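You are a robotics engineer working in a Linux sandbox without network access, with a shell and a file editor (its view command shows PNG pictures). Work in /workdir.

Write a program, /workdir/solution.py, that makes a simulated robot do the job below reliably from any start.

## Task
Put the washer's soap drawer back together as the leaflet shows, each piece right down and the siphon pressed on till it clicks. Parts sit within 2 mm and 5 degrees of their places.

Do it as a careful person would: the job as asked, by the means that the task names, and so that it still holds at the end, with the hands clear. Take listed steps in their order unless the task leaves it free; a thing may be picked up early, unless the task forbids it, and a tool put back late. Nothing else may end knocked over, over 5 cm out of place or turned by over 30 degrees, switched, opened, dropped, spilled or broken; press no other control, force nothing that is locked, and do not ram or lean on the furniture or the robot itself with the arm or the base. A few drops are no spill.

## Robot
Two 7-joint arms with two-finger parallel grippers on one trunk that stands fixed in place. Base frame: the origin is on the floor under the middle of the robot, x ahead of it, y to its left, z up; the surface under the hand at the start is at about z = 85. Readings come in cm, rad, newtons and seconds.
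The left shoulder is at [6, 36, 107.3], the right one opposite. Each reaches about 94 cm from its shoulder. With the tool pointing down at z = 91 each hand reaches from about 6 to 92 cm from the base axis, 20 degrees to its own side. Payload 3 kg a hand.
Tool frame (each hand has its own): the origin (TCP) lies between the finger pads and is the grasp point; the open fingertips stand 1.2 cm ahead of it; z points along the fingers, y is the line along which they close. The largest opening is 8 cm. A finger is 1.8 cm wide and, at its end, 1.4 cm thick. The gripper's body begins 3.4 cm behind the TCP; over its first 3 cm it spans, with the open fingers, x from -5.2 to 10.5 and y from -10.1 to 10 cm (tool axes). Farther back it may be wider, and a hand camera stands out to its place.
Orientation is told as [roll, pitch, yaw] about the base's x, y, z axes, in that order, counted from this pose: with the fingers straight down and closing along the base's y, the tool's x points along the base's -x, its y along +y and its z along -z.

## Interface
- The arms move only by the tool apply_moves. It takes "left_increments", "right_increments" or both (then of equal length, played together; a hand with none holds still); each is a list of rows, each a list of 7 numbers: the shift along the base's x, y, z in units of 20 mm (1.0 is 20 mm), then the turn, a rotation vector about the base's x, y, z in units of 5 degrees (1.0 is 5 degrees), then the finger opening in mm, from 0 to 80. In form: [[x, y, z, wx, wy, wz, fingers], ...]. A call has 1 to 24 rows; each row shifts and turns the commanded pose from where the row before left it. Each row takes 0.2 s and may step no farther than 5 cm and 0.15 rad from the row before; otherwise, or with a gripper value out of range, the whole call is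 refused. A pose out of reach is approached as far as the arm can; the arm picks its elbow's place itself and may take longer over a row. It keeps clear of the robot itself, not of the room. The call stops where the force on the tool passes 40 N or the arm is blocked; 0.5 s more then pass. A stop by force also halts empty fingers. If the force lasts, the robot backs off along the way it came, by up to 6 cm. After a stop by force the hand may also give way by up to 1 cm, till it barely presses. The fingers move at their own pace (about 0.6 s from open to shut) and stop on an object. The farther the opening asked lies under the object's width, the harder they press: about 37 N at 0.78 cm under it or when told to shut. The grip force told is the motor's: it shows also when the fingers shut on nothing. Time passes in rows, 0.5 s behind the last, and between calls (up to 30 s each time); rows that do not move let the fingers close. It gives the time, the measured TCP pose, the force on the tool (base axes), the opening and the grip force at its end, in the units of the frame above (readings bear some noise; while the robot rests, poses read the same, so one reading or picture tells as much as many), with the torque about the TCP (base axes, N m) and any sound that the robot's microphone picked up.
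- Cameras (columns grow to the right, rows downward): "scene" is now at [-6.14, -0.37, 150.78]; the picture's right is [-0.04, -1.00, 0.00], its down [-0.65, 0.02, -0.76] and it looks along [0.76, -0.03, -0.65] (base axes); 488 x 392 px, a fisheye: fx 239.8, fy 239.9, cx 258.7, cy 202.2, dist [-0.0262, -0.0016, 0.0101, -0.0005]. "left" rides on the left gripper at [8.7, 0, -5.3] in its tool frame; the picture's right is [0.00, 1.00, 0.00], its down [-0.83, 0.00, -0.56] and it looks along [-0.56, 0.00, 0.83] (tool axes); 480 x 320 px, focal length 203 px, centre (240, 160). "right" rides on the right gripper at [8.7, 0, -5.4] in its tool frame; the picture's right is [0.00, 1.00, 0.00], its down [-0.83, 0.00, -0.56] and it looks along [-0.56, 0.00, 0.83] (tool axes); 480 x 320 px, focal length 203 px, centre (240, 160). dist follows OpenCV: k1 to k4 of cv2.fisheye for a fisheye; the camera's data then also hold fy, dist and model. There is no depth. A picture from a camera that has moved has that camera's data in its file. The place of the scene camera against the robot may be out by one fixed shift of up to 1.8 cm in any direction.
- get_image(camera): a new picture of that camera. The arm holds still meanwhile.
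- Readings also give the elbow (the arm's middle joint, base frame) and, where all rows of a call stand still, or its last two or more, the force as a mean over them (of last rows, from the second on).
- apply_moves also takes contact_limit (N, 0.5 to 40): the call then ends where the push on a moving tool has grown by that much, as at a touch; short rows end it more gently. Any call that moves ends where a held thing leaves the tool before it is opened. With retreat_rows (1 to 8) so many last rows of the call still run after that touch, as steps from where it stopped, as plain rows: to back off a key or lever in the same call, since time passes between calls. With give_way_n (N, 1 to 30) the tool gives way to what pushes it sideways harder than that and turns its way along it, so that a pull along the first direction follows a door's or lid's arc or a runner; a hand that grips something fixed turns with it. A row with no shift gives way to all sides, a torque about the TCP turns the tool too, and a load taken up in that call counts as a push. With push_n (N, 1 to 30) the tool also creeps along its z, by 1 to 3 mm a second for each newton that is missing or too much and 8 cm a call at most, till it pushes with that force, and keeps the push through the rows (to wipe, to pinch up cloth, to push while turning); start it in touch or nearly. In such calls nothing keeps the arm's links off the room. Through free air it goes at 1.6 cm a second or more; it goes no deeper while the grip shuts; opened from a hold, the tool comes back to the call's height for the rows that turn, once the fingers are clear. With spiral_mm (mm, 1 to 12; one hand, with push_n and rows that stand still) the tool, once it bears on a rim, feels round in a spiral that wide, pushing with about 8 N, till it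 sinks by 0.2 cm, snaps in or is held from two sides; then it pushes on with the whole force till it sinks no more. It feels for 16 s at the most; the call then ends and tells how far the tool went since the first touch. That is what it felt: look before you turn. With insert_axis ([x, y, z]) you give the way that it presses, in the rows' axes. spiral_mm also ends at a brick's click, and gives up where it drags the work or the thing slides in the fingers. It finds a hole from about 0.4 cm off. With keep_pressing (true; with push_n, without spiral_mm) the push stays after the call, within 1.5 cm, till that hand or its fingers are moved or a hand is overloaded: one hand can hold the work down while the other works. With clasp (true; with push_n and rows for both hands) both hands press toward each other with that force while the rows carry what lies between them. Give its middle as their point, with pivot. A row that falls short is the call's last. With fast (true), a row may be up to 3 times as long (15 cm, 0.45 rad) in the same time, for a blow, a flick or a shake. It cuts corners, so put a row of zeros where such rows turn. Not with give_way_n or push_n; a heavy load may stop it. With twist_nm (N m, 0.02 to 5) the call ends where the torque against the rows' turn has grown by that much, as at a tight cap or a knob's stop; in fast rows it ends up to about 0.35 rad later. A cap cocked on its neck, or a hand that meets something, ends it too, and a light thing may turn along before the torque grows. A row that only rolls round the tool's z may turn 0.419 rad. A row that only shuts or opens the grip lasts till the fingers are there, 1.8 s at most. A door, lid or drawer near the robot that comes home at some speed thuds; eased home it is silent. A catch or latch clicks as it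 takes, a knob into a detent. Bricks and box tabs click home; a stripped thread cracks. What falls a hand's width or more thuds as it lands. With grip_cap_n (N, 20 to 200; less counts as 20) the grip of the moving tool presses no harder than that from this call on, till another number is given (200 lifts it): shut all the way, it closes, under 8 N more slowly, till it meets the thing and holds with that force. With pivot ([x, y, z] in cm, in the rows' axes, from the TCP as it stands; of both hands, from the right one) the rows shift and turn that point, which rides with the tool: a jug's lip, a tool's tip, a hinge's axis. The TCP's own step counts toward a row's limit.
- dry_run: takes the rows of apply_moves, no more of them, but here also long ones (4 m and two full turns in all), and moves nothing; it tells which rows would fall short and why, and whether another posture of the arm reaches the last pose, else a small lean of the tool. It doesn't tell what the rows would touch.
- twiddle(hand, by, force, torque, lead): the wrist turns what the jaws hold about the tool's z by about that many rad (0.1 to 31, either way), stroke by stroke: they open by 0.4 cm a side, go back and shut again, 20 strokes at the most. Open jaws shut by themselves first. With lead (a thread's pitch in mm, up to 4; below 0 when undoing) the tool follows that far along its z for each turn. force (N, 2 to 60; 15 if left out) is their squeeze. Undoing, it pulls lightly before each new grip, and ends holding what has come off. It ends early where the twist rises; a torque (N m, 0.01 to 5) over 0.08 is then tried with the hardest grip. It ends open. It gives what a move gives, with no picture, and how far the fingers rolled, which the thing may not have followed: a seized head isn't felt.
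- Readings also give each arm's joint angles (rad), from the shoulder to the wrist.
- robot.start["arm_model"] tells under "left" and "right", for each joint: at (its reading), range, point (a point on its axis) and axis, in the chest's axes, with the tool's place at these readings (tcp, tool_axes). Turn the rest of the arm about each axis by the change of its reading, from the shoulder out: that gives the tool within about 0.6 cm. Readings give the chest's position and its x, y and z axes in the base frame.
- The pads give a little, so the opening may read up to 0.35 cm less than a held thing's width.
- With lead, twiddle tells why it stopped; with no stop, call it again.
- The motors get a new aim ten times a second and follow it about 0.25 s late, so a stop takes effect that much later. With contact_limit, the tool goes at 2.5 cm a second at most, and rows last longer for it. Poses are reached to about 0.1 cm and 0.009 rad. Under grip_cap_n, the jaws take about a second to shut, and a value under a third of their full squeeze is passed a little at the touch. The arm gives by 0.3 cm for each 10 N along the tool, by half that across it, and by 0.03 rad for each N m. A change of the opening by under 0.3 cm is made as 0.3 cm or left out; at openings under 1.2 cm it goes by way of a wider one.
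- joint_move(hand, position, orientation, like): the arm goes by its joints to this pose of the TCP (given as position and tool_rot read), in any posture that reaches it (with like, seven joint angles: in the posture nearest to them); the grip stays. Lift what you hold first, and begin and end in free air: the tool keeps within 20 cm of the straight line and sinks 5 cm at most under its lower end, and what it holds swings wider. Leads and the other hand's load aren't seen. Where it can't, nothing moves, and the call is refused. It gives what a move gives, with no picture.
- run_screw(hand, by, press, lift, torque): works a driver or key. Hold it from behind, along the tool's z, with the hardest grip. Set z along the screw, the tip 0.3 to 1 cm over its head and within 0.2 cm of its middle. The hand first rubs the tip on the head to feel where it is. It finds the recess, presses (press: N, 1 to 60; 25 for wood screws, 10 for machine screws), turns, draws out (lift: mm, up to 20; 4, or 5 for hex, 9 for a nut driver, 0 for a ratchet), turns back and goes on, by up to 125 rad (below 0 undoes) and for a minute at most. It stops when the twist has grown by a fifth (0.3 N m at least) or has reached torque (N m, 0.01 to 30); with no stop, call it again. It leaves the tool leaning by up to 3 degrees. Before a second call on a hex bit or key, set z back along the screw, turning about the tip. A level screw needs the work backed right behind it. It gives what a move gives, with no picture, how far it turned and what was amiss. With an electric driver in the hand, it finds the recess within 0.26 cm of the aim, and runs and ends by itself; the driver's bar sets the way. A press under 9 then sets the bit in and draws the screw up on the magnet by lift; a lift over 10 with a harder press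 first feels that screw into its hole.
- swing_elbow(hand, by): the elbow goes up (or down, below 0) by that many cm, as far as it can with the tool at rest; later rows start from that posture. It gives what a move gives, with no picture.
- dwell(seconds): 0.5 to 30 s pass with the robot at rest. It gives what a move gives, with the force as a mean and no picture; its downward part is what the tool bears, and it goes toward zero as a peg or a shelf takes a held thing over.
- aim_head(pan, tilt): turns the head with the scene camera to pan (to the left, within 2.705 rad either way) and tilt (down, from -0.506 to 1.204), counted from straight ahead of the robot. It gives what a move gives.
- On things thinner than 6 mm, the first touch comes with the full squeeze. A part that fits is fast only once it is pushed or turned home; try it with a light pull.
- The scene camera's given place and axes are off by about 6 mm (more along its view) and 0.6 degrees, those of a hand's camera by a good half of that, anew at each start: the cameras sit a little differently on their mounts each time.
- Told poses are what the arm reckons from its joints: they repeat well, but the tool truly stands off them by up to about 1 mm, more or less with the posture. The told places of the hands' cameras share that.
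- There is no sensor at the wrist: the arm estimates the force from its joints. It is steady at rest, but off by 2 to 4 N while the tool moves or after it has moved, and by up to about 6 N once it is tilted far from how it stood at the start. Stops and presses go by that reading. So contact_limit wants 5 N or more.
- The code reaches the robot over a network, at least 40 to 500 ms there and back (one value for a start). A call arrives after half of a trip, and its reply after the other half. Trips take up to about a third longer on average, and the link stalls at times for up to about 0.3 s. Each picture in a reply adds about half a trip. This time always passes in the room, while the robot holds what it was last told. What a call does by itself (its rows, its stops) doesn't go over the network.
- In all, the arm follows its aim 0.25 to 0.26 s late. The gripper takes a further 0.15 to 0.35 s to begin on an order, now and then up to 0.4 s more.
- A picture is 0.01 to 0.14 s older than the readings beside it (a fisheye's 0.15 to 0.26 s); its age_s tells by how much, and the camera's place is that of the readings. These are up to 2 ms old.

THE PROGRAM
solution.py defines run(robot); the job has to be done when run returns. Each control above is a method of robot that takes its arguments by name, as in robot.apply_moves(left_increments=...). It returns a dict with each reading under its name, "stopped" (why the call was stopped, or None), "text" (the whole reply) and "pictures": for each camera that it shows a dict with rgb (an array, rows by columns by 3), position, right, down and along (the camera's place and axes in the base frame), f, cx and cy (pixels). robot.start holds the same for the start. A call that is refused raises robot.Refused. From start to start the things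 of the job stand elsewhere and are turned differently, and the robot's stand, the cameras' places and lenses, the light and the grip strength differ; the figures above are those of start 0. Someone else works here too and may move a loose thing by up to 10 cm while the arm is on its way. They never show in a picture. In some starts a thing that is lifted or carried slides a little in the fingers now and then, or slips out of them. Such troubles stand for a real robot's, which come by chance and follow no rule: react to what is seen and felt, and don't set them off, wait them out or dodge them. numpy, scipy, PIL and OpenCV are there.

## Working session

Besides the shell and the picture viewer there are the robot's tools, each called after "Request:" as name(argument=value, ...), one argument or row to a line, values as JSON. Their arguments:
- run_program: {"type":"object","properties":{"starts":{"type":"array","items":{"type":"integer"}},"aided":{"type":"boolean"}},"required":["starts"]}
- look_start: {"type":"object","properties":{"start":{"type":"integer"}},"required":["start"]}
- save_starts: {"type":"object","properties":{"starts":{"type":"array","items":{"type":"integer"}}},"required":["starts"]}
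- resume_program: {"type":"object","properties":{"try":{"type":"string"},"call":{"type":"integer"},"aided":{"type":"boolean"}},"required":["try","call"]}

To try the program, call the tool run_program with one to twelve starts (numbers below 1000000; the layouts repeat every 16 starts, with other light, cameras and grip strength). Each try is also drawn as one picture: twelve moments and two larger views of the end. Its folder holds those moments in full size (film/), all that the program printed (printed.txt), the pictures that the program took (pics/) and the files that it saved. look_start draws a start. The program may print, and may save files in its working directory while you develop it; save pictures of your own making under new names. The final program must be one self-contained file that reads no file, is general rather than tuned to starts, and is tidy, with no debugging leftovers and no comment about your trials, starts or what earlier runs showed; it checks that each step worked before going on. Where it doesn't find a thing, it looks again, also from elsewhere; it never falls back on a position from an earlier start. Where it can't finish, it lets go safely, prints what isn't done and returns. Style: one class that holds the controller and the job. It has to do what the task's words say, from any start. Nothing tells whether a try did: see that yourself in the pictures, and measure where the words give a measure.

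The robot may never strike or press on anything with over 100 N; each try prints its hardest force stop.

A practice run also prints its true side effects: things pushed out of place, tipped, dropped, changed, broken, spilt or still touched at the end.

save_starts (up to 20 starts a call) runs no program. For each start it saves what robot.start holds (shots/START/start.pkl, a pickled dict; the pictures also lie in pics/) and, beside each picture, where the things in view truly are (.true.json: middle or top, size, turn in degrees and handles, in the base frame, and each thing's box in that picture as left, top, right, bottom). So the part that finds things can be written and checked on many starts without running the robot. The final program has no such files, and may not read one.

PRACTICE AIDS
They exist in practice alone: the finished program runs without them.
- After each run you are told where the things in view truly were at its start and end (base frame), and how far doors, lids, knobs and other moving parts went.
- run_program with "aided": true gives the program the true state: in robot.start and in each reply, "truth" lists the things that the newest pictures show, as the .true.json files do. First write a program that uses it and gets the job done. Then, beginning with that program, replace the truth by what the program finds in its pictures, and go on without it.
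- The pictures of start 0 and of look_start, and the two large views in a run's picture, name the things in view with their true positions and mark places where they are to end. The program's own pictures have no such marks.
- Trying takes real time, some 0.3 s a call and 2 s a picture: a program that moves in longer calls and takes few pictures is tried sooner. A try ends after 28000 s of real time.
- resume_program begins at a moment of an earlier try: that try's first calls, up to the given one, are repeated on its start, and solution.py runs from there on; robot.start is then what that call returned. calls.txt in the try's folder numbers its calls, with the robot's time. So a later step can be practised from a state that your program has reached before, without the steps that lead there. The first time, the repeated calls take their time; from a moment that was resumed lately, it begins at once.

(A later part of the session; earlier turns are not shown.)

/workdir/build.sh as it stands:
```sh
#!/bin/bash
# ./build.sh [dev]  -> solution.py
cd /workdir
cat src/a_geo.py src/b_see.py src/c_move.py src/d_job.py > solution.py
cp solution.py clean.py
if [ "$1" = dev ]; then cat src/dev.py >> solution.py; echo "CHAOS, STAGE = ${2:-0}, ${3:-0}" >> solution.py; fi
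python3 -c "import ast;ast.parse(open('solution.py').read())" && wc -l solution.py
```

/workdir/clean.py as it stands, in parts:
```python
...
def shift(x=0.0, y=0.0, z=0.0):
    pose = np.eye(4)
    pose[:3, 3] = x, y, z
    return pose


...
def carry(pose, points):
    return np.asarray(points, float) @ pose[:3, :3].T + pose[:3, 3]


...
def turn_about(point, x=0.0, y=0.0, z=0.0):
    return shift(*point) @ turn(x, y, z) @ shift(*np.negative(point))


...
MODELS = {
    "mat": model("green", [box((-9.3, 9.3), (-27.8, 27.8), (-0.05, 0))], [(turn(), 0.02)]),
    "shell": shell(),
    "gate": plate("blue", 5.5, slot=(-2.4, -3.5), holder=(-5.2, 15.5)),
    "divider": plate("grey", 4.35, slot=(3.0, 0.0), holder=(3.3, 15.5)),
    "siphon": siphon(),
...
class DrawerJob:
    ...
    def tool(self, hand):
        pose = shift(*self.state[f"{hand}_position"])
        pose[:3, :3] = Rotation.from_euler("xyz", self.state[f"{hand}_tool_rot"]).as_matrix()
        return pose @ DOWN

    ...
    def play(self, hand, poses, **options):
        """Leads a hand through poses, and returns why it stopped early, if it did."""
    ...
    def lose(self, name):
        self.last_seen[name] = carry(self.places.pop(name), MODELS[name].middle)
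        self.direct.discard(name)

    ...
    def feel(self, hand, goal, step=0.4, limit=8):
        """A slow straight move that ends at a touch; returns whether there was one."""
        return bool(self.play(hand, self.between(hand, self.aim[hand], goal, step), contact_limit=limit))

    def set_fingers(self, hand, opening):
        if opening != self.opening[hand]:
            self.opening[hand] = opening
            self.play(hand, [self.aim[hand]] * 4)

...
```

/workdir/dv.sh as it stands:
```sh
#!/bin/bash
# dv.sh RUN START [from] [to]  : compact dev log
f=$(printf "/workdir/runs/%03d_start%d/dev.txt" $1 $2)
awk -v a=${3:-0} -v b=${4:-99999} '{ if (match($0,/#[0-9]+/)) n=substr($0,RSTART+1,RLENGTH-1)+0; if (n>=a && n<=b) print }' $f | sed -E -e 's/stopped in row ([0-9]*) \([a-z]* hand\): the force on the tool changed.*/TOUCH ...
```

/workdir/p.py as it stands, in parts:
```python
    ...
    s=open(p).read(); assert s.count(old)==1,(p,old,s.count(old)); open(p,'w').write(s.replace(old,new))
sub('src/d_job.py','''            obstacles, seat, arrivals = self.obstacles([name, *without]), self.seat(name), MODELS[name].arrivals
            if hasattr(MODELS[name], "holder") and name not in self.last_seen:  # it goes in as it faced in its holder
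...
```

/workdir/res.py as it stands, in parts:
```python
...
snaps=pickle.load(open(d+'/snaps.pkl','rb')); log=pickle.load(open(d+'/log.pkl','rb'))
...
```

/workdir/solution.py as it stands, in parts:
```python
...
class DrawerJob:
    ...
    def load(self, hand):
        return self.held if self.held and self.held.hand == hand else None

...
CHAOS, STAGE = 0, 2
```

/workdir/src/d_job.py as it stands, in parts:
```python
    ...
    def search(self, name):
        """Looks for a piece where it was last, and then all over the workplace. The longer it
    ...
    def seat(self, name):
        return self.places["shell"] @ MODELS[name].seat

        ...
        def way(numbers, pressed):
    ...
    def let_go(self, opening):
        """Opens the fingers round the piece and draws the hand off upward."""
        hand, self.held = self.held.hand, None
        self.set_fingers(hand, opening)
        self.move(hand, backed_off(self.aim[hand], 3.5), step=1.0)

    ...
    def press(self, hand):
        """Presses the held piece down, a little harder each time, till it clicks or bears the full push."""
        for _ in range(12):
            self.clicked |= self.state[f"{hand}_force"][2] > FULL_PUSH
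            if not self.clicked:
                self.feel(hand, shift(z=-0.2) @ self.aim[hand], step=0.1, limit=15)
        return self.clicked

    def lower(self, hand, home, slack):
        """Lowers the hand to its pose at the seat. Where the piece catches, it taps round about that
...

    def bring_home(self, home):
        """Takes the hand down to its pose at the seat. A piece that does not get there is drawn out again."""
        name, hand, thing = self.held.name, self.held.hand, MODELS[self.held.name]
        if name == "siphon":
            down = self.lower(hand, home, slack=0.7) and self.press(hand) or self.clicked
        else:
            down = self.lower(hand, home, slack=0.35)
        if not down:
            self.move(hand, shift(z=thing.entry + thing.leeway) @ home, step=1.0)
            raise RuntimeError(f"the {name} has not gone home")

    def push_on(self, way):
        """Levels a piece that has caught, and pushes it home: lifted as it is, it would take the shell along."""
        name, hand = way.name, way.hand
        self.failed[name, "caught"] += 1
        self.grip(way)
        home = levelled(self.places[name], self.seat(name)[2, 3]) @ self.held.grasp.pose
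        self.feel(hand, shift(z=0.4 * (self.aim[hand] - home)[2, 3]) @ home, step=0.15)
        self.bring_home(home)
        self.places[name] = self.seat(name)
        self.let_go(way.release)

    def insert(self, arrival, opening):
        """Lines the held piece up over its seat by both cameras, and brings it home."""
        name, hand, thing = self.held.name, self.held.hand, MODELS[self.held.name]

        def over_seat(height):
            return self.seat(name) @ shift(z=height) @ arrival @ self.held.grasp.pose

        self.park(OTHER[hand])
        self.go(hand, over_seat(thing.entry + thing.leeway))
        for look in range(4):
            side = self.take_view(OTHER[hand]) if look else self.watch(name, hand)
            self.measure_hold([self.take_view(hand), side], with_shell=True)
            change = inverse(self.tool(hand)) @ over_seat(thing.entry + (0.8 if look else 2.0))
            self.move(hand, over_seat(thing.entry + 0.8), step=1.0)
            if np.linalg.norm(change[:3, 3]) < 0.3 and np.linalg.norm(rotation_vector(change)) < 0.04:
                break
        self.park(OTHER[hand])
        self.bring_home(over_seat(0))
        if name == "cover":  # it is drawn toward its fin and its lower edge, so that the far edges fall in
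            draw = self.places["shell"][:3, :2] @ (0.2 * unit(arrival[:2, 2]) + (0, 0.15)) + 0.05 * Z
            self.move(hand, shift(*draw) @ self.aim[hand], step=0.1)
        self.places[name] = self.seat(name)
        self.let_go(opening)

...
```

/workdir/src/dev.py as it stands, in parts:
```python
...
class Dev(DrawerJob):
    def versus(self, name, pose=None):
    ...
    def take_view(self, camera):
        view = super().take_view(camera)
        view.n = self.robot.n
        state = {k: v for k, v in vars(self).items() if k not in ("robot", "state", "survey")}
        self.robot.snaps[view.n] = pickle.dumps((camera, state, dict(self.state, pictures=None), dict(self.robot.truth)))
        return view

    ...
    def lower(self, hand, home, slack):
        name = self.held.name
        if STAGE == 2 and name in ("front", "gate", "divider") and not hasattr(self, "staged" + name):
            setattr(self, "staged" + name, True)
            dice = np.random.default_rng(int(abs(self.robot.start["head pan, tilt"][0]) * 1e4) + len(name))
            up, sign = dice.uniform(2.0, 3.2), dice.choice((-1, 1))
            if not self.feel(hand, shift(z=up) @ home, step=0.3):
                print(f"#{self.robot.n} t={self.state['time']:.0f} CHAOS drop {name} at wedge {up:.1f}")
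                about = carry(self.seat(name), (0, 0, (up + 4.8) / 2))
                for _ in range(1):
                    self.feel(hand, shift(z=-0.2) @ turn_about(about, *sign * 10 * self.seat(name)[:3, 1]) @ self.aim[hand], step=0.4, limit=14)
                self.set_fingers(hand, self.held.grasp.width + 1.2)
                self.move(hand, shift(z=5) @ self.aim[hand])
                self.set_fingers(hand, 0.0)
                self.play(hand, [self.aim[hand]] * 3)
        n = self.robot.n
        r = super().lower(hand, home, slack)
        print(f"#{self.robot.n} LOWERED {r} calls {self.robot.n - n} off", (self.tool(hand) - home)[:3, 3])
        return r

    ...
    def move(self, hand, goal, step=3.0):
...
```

View /workdir/v/a.png

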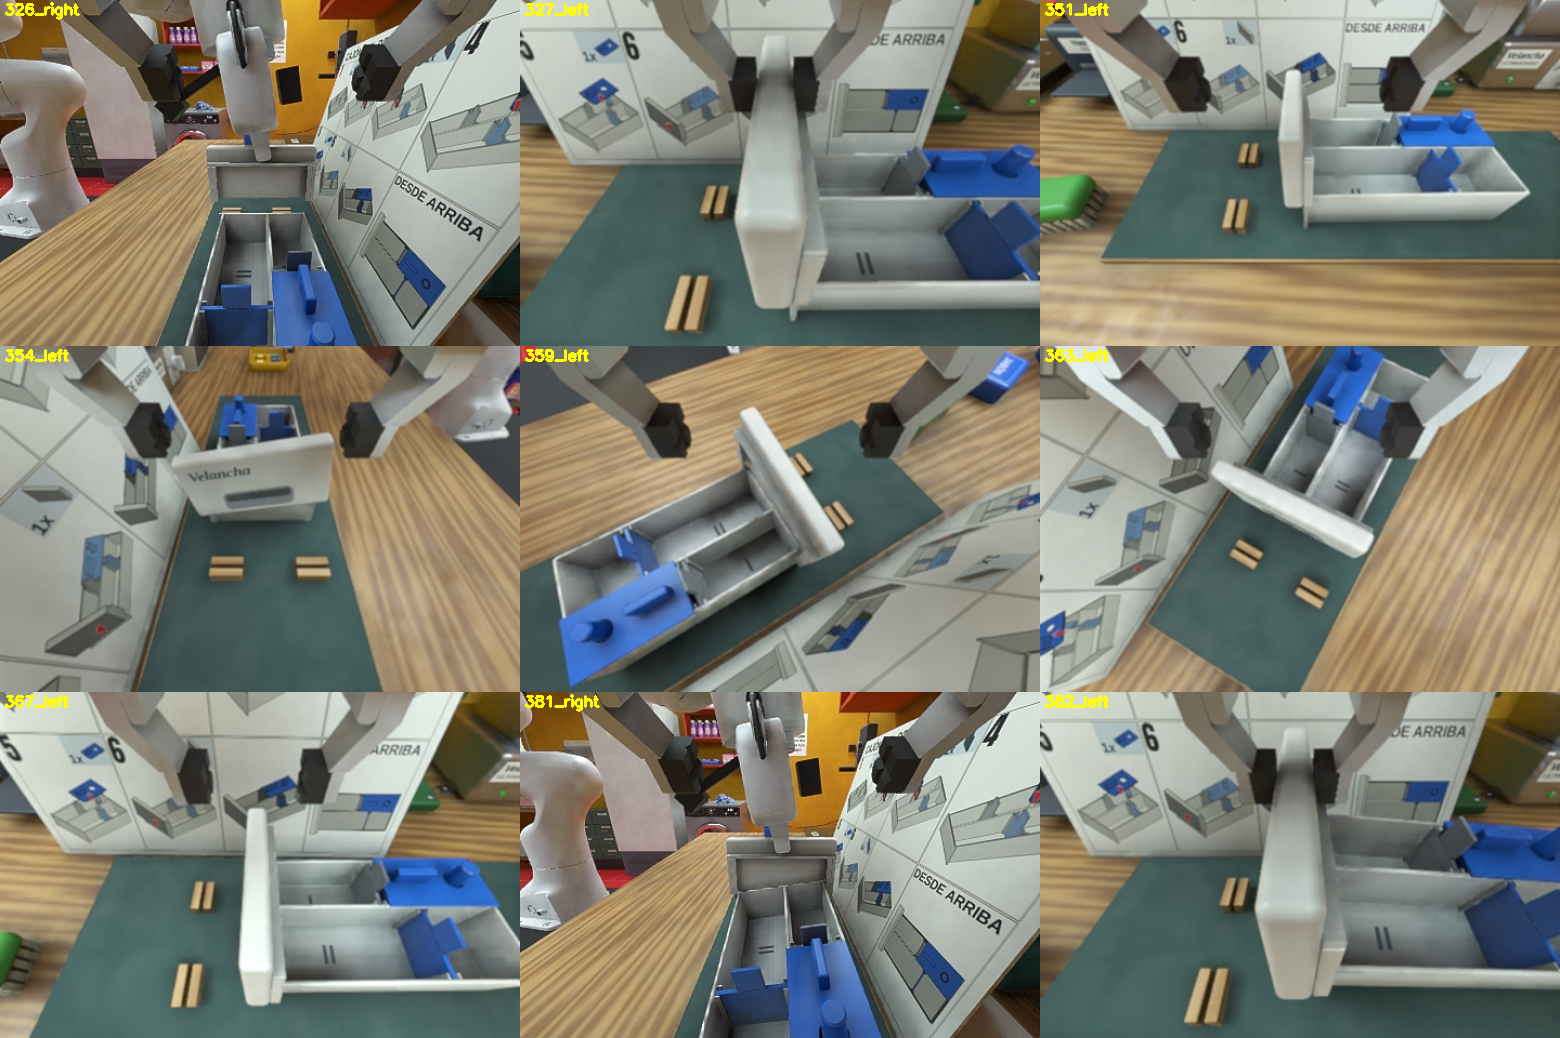

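```bash
cd /workdir && python3 - <<'EOF'
p='src/dev.py'
s=open(p).read()
a=s.index('        if STAGE == 2 and name in')
b=s.index('        n = self.robot.n\n        r = super().lower')
s=s[:a]+'''        if STAGE == 2 and name == "front" and not hasattr(self, "staged" + name):
            setattr(self, "staged" + name, True)
            dice = np.random.default_rng(int(abs(self.robot.start["head pan, tilt"][0]) * 1e4) + len(name))
            up, sign = dice.uniform(3.2, 3.6), dice.choice((-1, 1))
            if not self.feel(hand, shift(z=up) @ home, step=0.3):
                print(f"#{self.robot.n} t={self.state['time']:.0f} CHAOS drop {name} at wedge {up:.1f}")
                about = carry(self.seat(name), (0, 0, (up + 4.8) / 2))
                self.feel(hand, turn_about(about, *sign * 10 * self.seat(name)[:3, 1]) @ self.aim[hand], step=0.4, limit=20)
                self.feel(hand, shift(z=-1.4) @ self.aim[hand], step=0.2, limit=25)
                print("   torque", self.state[f"{hand}_torque"], self.versus(name))
                self.set_fingers(hand, self.held.grasp.width + 1.2)
                self.move(hand, shift(z=5) @ self.aim[hand])
                self.set_fingers(hand, 0.0)
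                self.play(hand, [self.aim[hand]] * 3)
'''+s[b:]
open(p,'w').write(s)
EOF
./build.sh dev 0 2; cat res.py; grep -n "Ifro\|INSERT front" runs/050_start11/dev.txt runs/050_start7/dev.txt runs/050_start4/dev.txt | cut -c1-90; ./dv.sh 50 11 412 427 | cut -c1-60
```

```text
1996 solution.py
"""python3 res.py RUN START CALL [chaos]: dev build that resumes at the picture taken at CALL"""
import sys,os,pickle,base64
r,s,n=map(int,sys.argv[1:4]); d='runs/%03d_start%d'%(r,s)
os.system('./build.sh dev '+(sys.argv[4] if len(sys.argv)>4 else '0'))
snaps=pickle.load(open(d+'/snaps.pkl','rb')); log=pickle.load(open(d+'/log.pkl','rb'))
assert n in snaps,[k for k in snaps if abs(k-n)<20]
open('solution.py','a').write('RESUME = %r\n'%base64.b64encode(pickle.dumps((log[0][2],pickle.loads(snaps[n]),n))))
first=next(st for st in (pickle.loads(b)[1] for b in snaps.values()) if st.get('site') is not None)
open('solution.py','a').write('STAND = np.array(%r)\n'%first['places']['shell'].tolist())
runs/050_start11/dev.txt:167:#412 t=766 INSERT front left [ 60.59  10.61  93.19   0.09 -10
runs/050_start7/dev.txt:173:#443 t=852 INSERT front left [69.66 10.72 93.23  0.65 -9.97  3
runs/050_start4/dev.txt:151:#376 t=662 INSERT front left [66.21  0.76 93.08  0.1  -0.02 -2
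#412 t=766 INSERT front left [60.59 10.61 93.19 0.09 -10.07 
 #423 fit 1x2 0.82 front y-89.9 t0.9 e [0.02 0.03 -0.15] y-9
 #423 fit 1x2 0.82 front y-89.9 t0.9 e [0.01 0.02 -0.14] y-9
 hold [0.05 0.05 0.04] [0.75 -0.07 -0.12] | front y-89.9 t0.
 shell y-89.9 t0.0 e [0.08 0.05 -0.18] y-90.0 t0 0.84
```

```bash
cd /workdir && sed -i "s|os.system('./build.sh dev '+(sys.argv\[4\] if len(sys.argv)>4 else '0'))|os.system('./build.sh dev '+' '.join(sys.argv[4:]))|" res.py && python3 -c "
import pickle
for s in (11,7,4): print(s,[k for k in pickle.load(open('runs/050_start%d/snaps.pkl'%s,'rb')) if k>360])"; python3 res.py 50 11 423 0 2; tail -c 300 solution.py | head -3 | cut -c1-100; grep -c . solution.py
```

```text
11 [367, 368, 370, 371, 388, 391, 395, 402, 422, 423, 437, 440, 444, 448, 451, 455, 460]
7 [373, 377, 380, 388, 404, 405, 407, 408, 421, 424, 428, 436, 452, 453, 467, 470, 474, 479, 482, 485, 489]
4 [362, 369, 384, 385, 399, 402, 405, 410, 413, 416, 420]
1996 solution.py
np.array([[0.9999938672400578, 0.0030134445946524775, -0.0017845542716361487, 60.581687350362515], [
1752
```

Request:
resume_program(
  try="050_start11",
  call=423,
  aided=true,
)

```text
start 11: the program ran to its end; ended at 906 s after 65 calls; force stops 0; side effects: none; picture: runs/051_start11/film.png
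truly, at the start (base frame, cm): liquid gate middle [55.3, 16.5, 89.4], turned -90.0 degrees; drawer divider middle [63.8, 16.5, 89.4], turned -90.0 degrees; softener cover middle [54.7, -17.4, 87.3], turned 178.0 degrees; drawer front middle [60.7, 21.8, 89.6], turned -72.0 degrees; softener siphon middle [61.7, -25.1, 87.0], turned -149.0 degrees; button press lever middle [84.3, -15.1, 114.2], turned to -0.0 degrees (shut 0.0, open 45.0); laundry brush middle [56.0, 38.0, 87.1], turned -80.0 degrees; soap drawer shell middle [60.5, -0.2, 88.6], turned -90.0 degrees; press ram middle [85.0, -12.0, 99.8], slid to -0.0 (shut 0.0, open 5.2); drawer kit board middle [60.5, 1.0, 86.2], turned -90.0 degrees; leaflet middle [76.7, 15.0, 99.7], turned -90.0 degrees; ultrasonic timer middle [80.7, -36.5, 89.6], turned to 0.0 degrees (shut 0.0, open 270.0); laundry soap bar middle [56.0, 55.0, 86.7], turned -75.0 degrees; button blank middle [56.0, -48.0, 85.9], turned -90.0 degrees; belt buckle middle [60.5, -49.0, 85.7], turned -90.0 degrees
truly, at the end (base frame, cm): liquid gate middle [58.2, -3.6, 89.8], turned -90.0 degrees; drawer divider middle [63.5, -0.1, 89.8], turned -90.0 degrees; softener cover middle [63.6, -5.4, 91.7], turned -90.0 degrees; drawer front middle [60.6, 10.4, 89.8], turned -90.0 degrees; softener siphon middle [63.6, -7.4, 90.1], turned -37.0 degrees; laundry brush middle [56.0, 38.0, 87.1], turned -80.0 degrees; button blank middle [56.0, -48.0, 85.9], turned -90.0 degrees; laundry soap bar middle [56.0, 55.0, 86.7], turned -75.0 degrees; button blank middle [56.0, -52.0, 85.9], turned -90.0 degrees; button tray middle [58.0, -52.0, 86.2], turned -90.0 degrees; button blank middle [56.0, -56.0, 85.9], turned -90.0 degrees; belt buckle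 middle [60.5, -49.0, 85.7], turned -90.0 degrees; belt buckle middle [60.5, -55.0, 85.7], turned -90.0 degrees; ink pad middle [56.5, -68.0, 85.8], turned -90.0 degrees; plastic jug middle [58.0, 70.9, 91.3], turned 90.0 degrees; ultrasonic timer middle [80.7, -36.5, 89.6], turned to 0.0 degrees (shut 0.0, open 270.0)
truly, parts that move: button press lever turns from 0 (shut) to 45 (open) degrees: -0 at the start, -0 to -0 on the way, -0 at the end; press ram slides from 0 (shut) to 52 (open) mm: -0 at the start, -0 to -0 on the way, -0 at the end; ultrasonic timer turns from 0 (shut) to 270 (open) degrees: 0 at the start, 0 to 0 on the way, 0 at the end; laundry scale tare button slides from 0 (shut) to 2 (open) mm: -0 at the start, -0 to -0 on the way, -0 at the end; print key slides from 0 (shut) to 3 (open) mm: -0 at the start, -0 to -0 on the way, -0 at the end; sealer arm turns from -28 (shut) to 0 (open) degrees: -28 at the start, -28 to -28 on the way, -28 at the end; printer switch turns from 0 (shut) to 50 (open) degrees: -0 at the start, -0 to -0 on the way, -0 at the end
[444] Setback: the front has slipped out of the fingers.
[488] The drawer is back together.
[488] cpu 8 calls 488 pictures 10
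```

```bash
cd /workdir && ./dv.sh 51 11 436 476 | cut -c1-140 | head -30; grep torque runs/051_start11/dev.txt
```

```text
 #438 left [60.73, 10.64, 96.4] F[-0.6, 1.1, 0.2] gap 1.57 
#438 t=805 CHAOS drop front at wedge 3.2
 #439 left [59.66, 10.59, 96.42] F[-0.3, -0.2, 1.0] gap 1.57 
 #440 left [59.98, 10.69, 95.98] F[4.3, 1.9, 19.6] gap 1.57 
 torque [-0.42, 0.17, -0.05] front [60.61 10.34 92.48] y-89.6 t10.4 e [0.41 0.04 -0.22] y-89.0 t7
Setback: the front has slipped out of the fingers.
#444 t=818 SEARCH front
 #459 fit 1x4 0.61 shell y-89.8 t0.8 e [0.16 0.02 -0.2] y-90.0 t0
 #459 fit 37x4 0.47 front y91.2 t171.8 e [0.09 0.26 -0.23] y-89.0 t6
 #459 fit 10x4 0.77 front y-89.5 t6.0 e [0.12 0.11 -0.24] y-89.0 t6
#459 t=844 PUSHON front left front [60.32 10.41 92.46] y-89.5 t6.0 e [0.12 0.11 -0.24] y-89.0 t6
 #463 fit 1x1 0.80 front y-89.4 t5.9 e [0.06 0.14 -0.23] y-89.0 t6
 #466 left [60.04, 10.81, 97.48] F[0.5, 0.2, -0.5] gap 3.14 
 #467 left [59.96, 10.74, 95.99] F[-0.4, 0.1, 0.2] gap 3.14 
 #470 left [60.72, 10.76, 94.29] F[-0.2, 1.0, 0.9] gap 1.57 
 #472 left [60.72, 10.74, 94.06] F[-0.5, 0.8, 1.0] gap 1.57 
 #473 left [60.74, 10.75, 93.11] F[-1.0, 1.0, 0.2] gap 1.57 TOUCH r11
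#473 LOWERED True calls 3 off [0.06 -0.04 -0.03]
   torque [-0.42, 0.17, -0.05] front [60.61 10.34 92.48] yaw -89.6 tilt 10.4 | err [ 0.41  0.04 -0.22] yaw -89.0 tilt 7 age 0
```

```bash
cd /workdir && python3 - <<'EOF'
import glob,re
for f in sorted(glob.glob('runs/0[2-4]*/dev.txt')):
    cur=None
    for l in open(f):
        m=re.search(r'INSERT (\w+)',l)
        if m: cur=m.group(1); zs=[]; continue
        if cur in('front','gate','divider'):
            m=re.match(r'\s+#\d+ \w+ \[([^\]]*)\] F\[([^\]]*)\](.*)',l)
            if m and 'stopped' in m.group(3): zs.append([float(x) for x in m.group(1).split(',')])
            m=re.search(r'LOWERED (\w+) calls (\d+) off \[([^\]]*)\]',l)
            if m:
                off=[float(x) for x in m.group(3).split()]
                if len(zs)>1: print(f.split('/')[1],cur,m.group(1),[round(z[2]-zs[-1][2]+off[2],1) for z in zs],[round(x,2) for x in off])
                cur=None
EOF
```

```text
025_start107 front True [-0.2, -0.2, -0.2, -0.2, -0.2, -0.2, -0.2, -0.2, -0.2, -0.2] [0.01, 0.35, -0.21]
027_start107 front True [4.8, 4.9, 4.7, 0.0] [-0.09, -0.0, 0.01]
028_start110 front True [4.8, 4.8, -0.1] [0.01, 0.1, -0.06]
028_start112 front True [4.7, 4.7, -0.1] [0.05, 0.03, -0.08]
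031_start323 front True [4.8, 4.8, -0.0] [-0.02, 0.13, -0.02]
031_start332 front True [4.8, 0.1] [0.02, -0.06, 0.07]
031_start333 front False [5.4, 5.5, 5.4, 5.4, 5.5, 5.5, 5.5, 5.4, 5.4, 5.5, 5.0, 4.8, 5.0] [0.32, -0.08, 4.98]
039_start6120 front True [4.8, 4.8, 4.7, 4.8, 4.8, 4.8, -0.1] [-0.16, 0.11, -0.05]
039_start6256 front True [4.9, 4.9, 0.1] [-0.02, 0.07, 0.06]
042_start7008 divider True [4.5, 4.5, 4.5, 4.4, 0.2] [0.11, -0.04, 0.16]
```

```bash
cd /workdir && python3 - <<'EOF'
p='src/d_job.py'
s=open(p).read()
old=s[s.index('    def bring_home(self, home):'):s.index('    def push_on(self, way):')]
new='''    def bring_home(self, home, opening):
        """Takes the hand down to its pose at the seat. A piece that does not get there is drawn out
        again, but a front that has jammed half way is left there, to be looked at."""
        name, hand, thing = self.held.name, self.held.hand, MODELS[self.held.name]
        if name == "siphon":
            down = self.lower(hand, home, slack=0.7) and self.press(hand) or self.clicked
        else:
            down = self.lower(hand, home, slack=0.35)
        if down:
            return
        if name == "front" and (self.tool(hand) - home)[2, 3] < thing.entry - 0.5:
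            self.let_go(opening)
            self.lose(name)
        else:
            self.move(hand, shift(z=thing.entry + thing.leeway) @ home, step=1.0)
        raise RuntimeError(f"the {name} has not gone home")

'''
s=s.replace(old,new).replace('self.bring_home(home)','self.bring_home(home, way.release)').replace('self.bring_home(over_seat(0))','self.bring_home(over_seat(0), opening)')
open(p,'w').write(s)
p='src/dev.py'
s=open(p).read()
s=s.replace('if STAGE == 2 and name == "front"','if STAGE in (2, 3) and name == "front"')
s=s.replace('''                self.move(hand, shift(z=5) @ self.aim[hand])
                self.set_fingers(hand, 0.0)
                self.play(hand, [self.aim[hand]] * 3)
        n = ''','''                self.move(hand, shift(z=5) @ self.aim[hand] if STAGE == 2 else shift(-0.4 * sign, 0, (self.tool(hand) - home)[2, 3]) @ home)
                self.set_fingers(hand, 0.0)
                self.play(hand, [self.aim[hand]] * 3)
                home = shift(-0.4 * sign) @ home
        n = ''')
open(p,'w').write(s)
EOF
grep -n "sign \* 10" src/dev.py | cut -c1-80; python3 - <<'EOF'
import numpy as np,pickle
log=pickle.load(open('/workdir/runs/050_start11/log.pkl','rb'))
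dice = np.random.default_rng(int(abs(log[0][2]["head pan, tilt"][0]) * 1e4) + 5)
print(dice.uniform(3.2, 3.6), dice.choice((-1, 1)))
EOF
```

```text
112:                self.feel(hand, turn_about(about, *sign * 10 * self.seat(nam
3.2137401554048037 -1
```

```bash
cd /workdir && python3 - <<'EOF'
p='src/dev.py'
s=open(p).read()
s=s.replace('shift(-0.4 * sign, 0, (self.tool(hand) - home)[2, 3]) @ home)','shift(*(self.tool(hand) - home)[:3, 3]) @ home)').replace('home = shift(-0.4 * sign) @ home','home = shift(*(self.tool(hand) - home)[:2, 3]) @ home')
open(p,'w').write(s)
EOF
python3 res.py 50 11 423 0 3
```

```text
2003 solution.py
```

Request:
resume_program(
  try="050_start11",
  call=423,
  aided=true,
)

```text
start 11: the program ran to its end; ended at 931 s after 92 calls; force stops 0; side effects: none; picture: runs/052_start11/film.png
truly, at the start (base frame, cm): liquid gate middle [55.3, 16.5, 89.4], turned -90.0 degrees; drawer divider middle [63.8, 16.5, 89.4], turned -90.0 degrees; softener cover middle [54.7, -17.4, 87.3], turned 178.0 degrees; drawer front middle [60.7, 21.8, 89.6], turned -72.0 degrees; softener siphon middle [61.7, -25.1, 87.0], turned -149.0 degrees; button press lever middle [84.3, -15.1, 114.2], turned to -0.0 degrees (shut 0.0, open 45.0); laundry brush middle [56.0, 38.0, 87.1], turned -80.0 degrees; soap drawer shell middle [60.5, -0.2, 88.6], turned -90.0 degrees; press ram middle [85.0, -12.0, 99.8], slid to -0.0 (shut 0.0, open 5.2); drawer kit board middle [60.5, 1.0, 86.2], turned -90.0 degrees; leaflet middle [76.7, 15.0, 99.7], turned -90.0 degrees; ultrasonic timer middle [80.7, -36.5, 89.6], turned to 0.0 degrees (shut 0.0, open 270.0); laundry soap bar middle [56.0, 55.0, 86.7], turned -75.0 degrees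; button blank middle [56.0, -48.0, 85.9], turned -90.0 degrees; belt buckle middle [60.5, -49.0, 85.7], turned -90.0 degrees
truly, at the end (base frame, cm): liquid gate middle [58.1, -3.7, 89.8], turned -90.0 degrees; drawer divider middle [63.5, -0.2, 89.8], turned -90.0 degrees; softener cover middle [63.5, -5.4, 91.7], turned -90.0 degrees; drawer front middle [60.6, 10.4, 89.8], turned -90.0 degrees; softener siphon middle [63.5, -7.4, 90.1], turned -38.0 degrees; laundry brush middle [56.0, 38.0, 87.1], turned -80.0 degrees; button blank middle [56.0, -48.0, 85.9], turned -90.0 degrees; laundry soap bar middle [56.0, 55.0, 86.7], turned -75.0 degrees; button blank middle [56.0, -52.0, 85.9], turned -90.0 degrees; button tray middle [58.0, -52.0, 86.2], turned -90.0 degrees; button blank middle [56.0, -56.0, 85.9], turned -90.0 degrees; belt buckle middle [60.5, -49.0, 85.7], turned -90.0 degrees; belt buckle middle [60.5, -55.0, 85.7], turned -90.0 degrees; ink pad middle [56.5, -68.0, 85.8], turned -90.0 degrees; plastic jug middle [58.0, 70.9, 91.3], turned 90.0 degrees; ultrasonic timer middle [80.7, -36.5, 89.6], turned to 0.0 degrees (shut 0.0, open 270.0)
truly, parts that move: button press lever turns from 0 (shut) to 45 (open) degrees: -0 at the start, -0 to -0 on the way, -0 at the end; press ram slides from 0 (shut) to 52 (open) mm: -0 at the start, -0 to -0 on the way, -0 at the end; ultrasonic timer turns from 0 (shut) to 270 (open) degrees: 0 at the start, 0 to 0 on the way, 0 at the end; sealer arm turns from -28 (shut) to 0 (open) degrees: -28 at the start, -28 to -28 on the way, -28 at the end; printer switch turns from 0 (shut) to 50 (open) degrees: -0 at the start, -0 to -0 on the way, -0 at the end
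[485] Setback: the front has not gone home.
[515] The drawer is back together.
[515] cpu 7 calls 515 pictures 9
```

```bash
cd /workdir && ./dv.sh 52 11 436 560 | cut -c1-120 | head -50
```

```text
 #438 left [60.74, 10.63, 96.39] F[-1.6, 0.9, 0.4] gap 1.57 
#438 t=805 CHAOS drop front at wedge 3.2
 #439 left [59.59, 10.57, 96.41] F[0.9, 0.7, 2.0] gap 1.57 
 #440 left [59.99, 10.66, 95.95] F[4.9, 2.9, 18.3] gap 1.57 
 torque [-0.51, 0.18, -0.19] front [60.62 10.35 92.47] y-89.6 t10.5 e [0.42 0.05 -0.13] y-89.0 t6
 #446 left [59.77, 10.59, 95.11] F[2.2, 0.2, -2.1] gap 1.57 TOUCH r4
 #449 left [59.74, 10.56, 95.07] F[1.6, 1.5, -1.8] gap 1.57 TOUCH r6
 #452 left [59.91, 10.73, 95.02] F[0.0, 0.5, -2.1] gap 1.57 TOUCH r5
 #455 left [59.67, 10.6, 94.99] F[0.7, 0.7, 1.2] gap 1.57 TOUCH r6
 #458 left [60.09, 10.68, 94.91] F[-2.0, 1.1, -0.6] gap 1.57 TOUCH r6
 #461 left [59.61, 10.46, 94.86] F[-0.1, -0.2, -2.4] gap 1.57 TOUCH r5
 #464 left [59.7, 10.81, 94.79] F[0.6, 1.0, -3.7] gap 1.57 TOUCH r5
 #467 left [59.99, 10.47, 94.78] F[3.3, 0.1, -3.7] gap 1.57 TOUCH r5
 #470 left [60.08, 10.71, 94.72] F[1.0, -0.5, -0.1] gap 1.57 TOUCH r5
 #473 left [59.82, 10.35, 94.71] F[1.1, 0.3, -2.0] gap 1.57 TOUCH r5
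 #476 left [59.88, 10.84, 94.7] F[2.3, -0.6, -1.4] gap 1.57 TOUCH r5
 #479 left [59.54, 10.68, 94.66] F[0.2, -1.2, -2.8] gap 1.57 TOUCH r5
 #482 left [60.2, 10.63, 94.65] F[0.9, -0.3, -2.3] gap 1.57 TOUCH r5
#483 LOWERED False calls 39 off [0.22 -0.04 2.09]
Setback: the front has not gone home.
#485 t=870 SEARCH front
 #500 fit 1x4 0.60 shell y-90.1 t0.7 e [0.11 0.11 -0.2] y-90.0 t0
 #500 fit 37x4 0.78 front y-90.1 t1.3 e [0.18 0.05 -0.22] y-90.0 t1
 #500 fit 10x4 0.78 front y-90.1 t1.2 e [0.18 0.05 -0.2] y-90.0 t1
 #512 fit 1x3 0.70 gate y-90.1 t0.1 e [0.12 0.08 -0.17] y-90.0 t0
 #512 fit 5x3 0.70 gate y-90.1 t0.2 e [0.12 0.07 -0.17] y-90.0 t0
 #512 fit 1x3 0.70 gate y-90.1 t0.1 e [0.12 0.07 -0.18] y-90.0 t0
 #512 fit 1x3 0.48 divider y-90.2 t0.1 e [0.13 0.12 -0.21] y-90.0 t0
 #512 fit 5x3 0.46 divider y-90.2 t0.7 e [0.16 0.13 0.02] y-90.0 t0
 #512 fit 1x3 0.50 divider y-90.2 t0.1 e [0.13 0.11 -0.22] y-90.0 t0
 #512 fit 1x3 0.88 cover y-90.2 t0.2 e [0.14 0.11 -0.09] y-90.0 t0
 #512 fit 5x3 0.88 cover y-90.2 t0.4 e [0.14 0.11 -0.09] y-90.0 t0
 #512 fit 1x3 0.88 cover y-90.2 t0.2 e [0.14 0.11 -0.09] y-90.0 t0
 #512 fit 1x3 0.80 front y-90.1 t0.2 e [0.17 0.14 -0.29] y-90.0 t1
 #512 fit 5x3 0.81 front y-90.1 t0.8 e [0.17 0.12 -0.3] y-90.0 t1
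 #512 fit 1x3 0.80 front y-90.1 t0.2 e [0.17 0.14 -0.29] y-90.0 t1
The drawer is back together.
cpu 7 calls 515 pictures 9
```

```bash
cd /workdir && ./build.sh && cmp solution.py clean.py && awk 'length>120' solution.py | wc -l && cp solution.py cand_053.py && python3 -m pyflakes solution.py 2>&1 | head
```

```text
1807 solution.py
0
python3.13: No module named pyflakes
```

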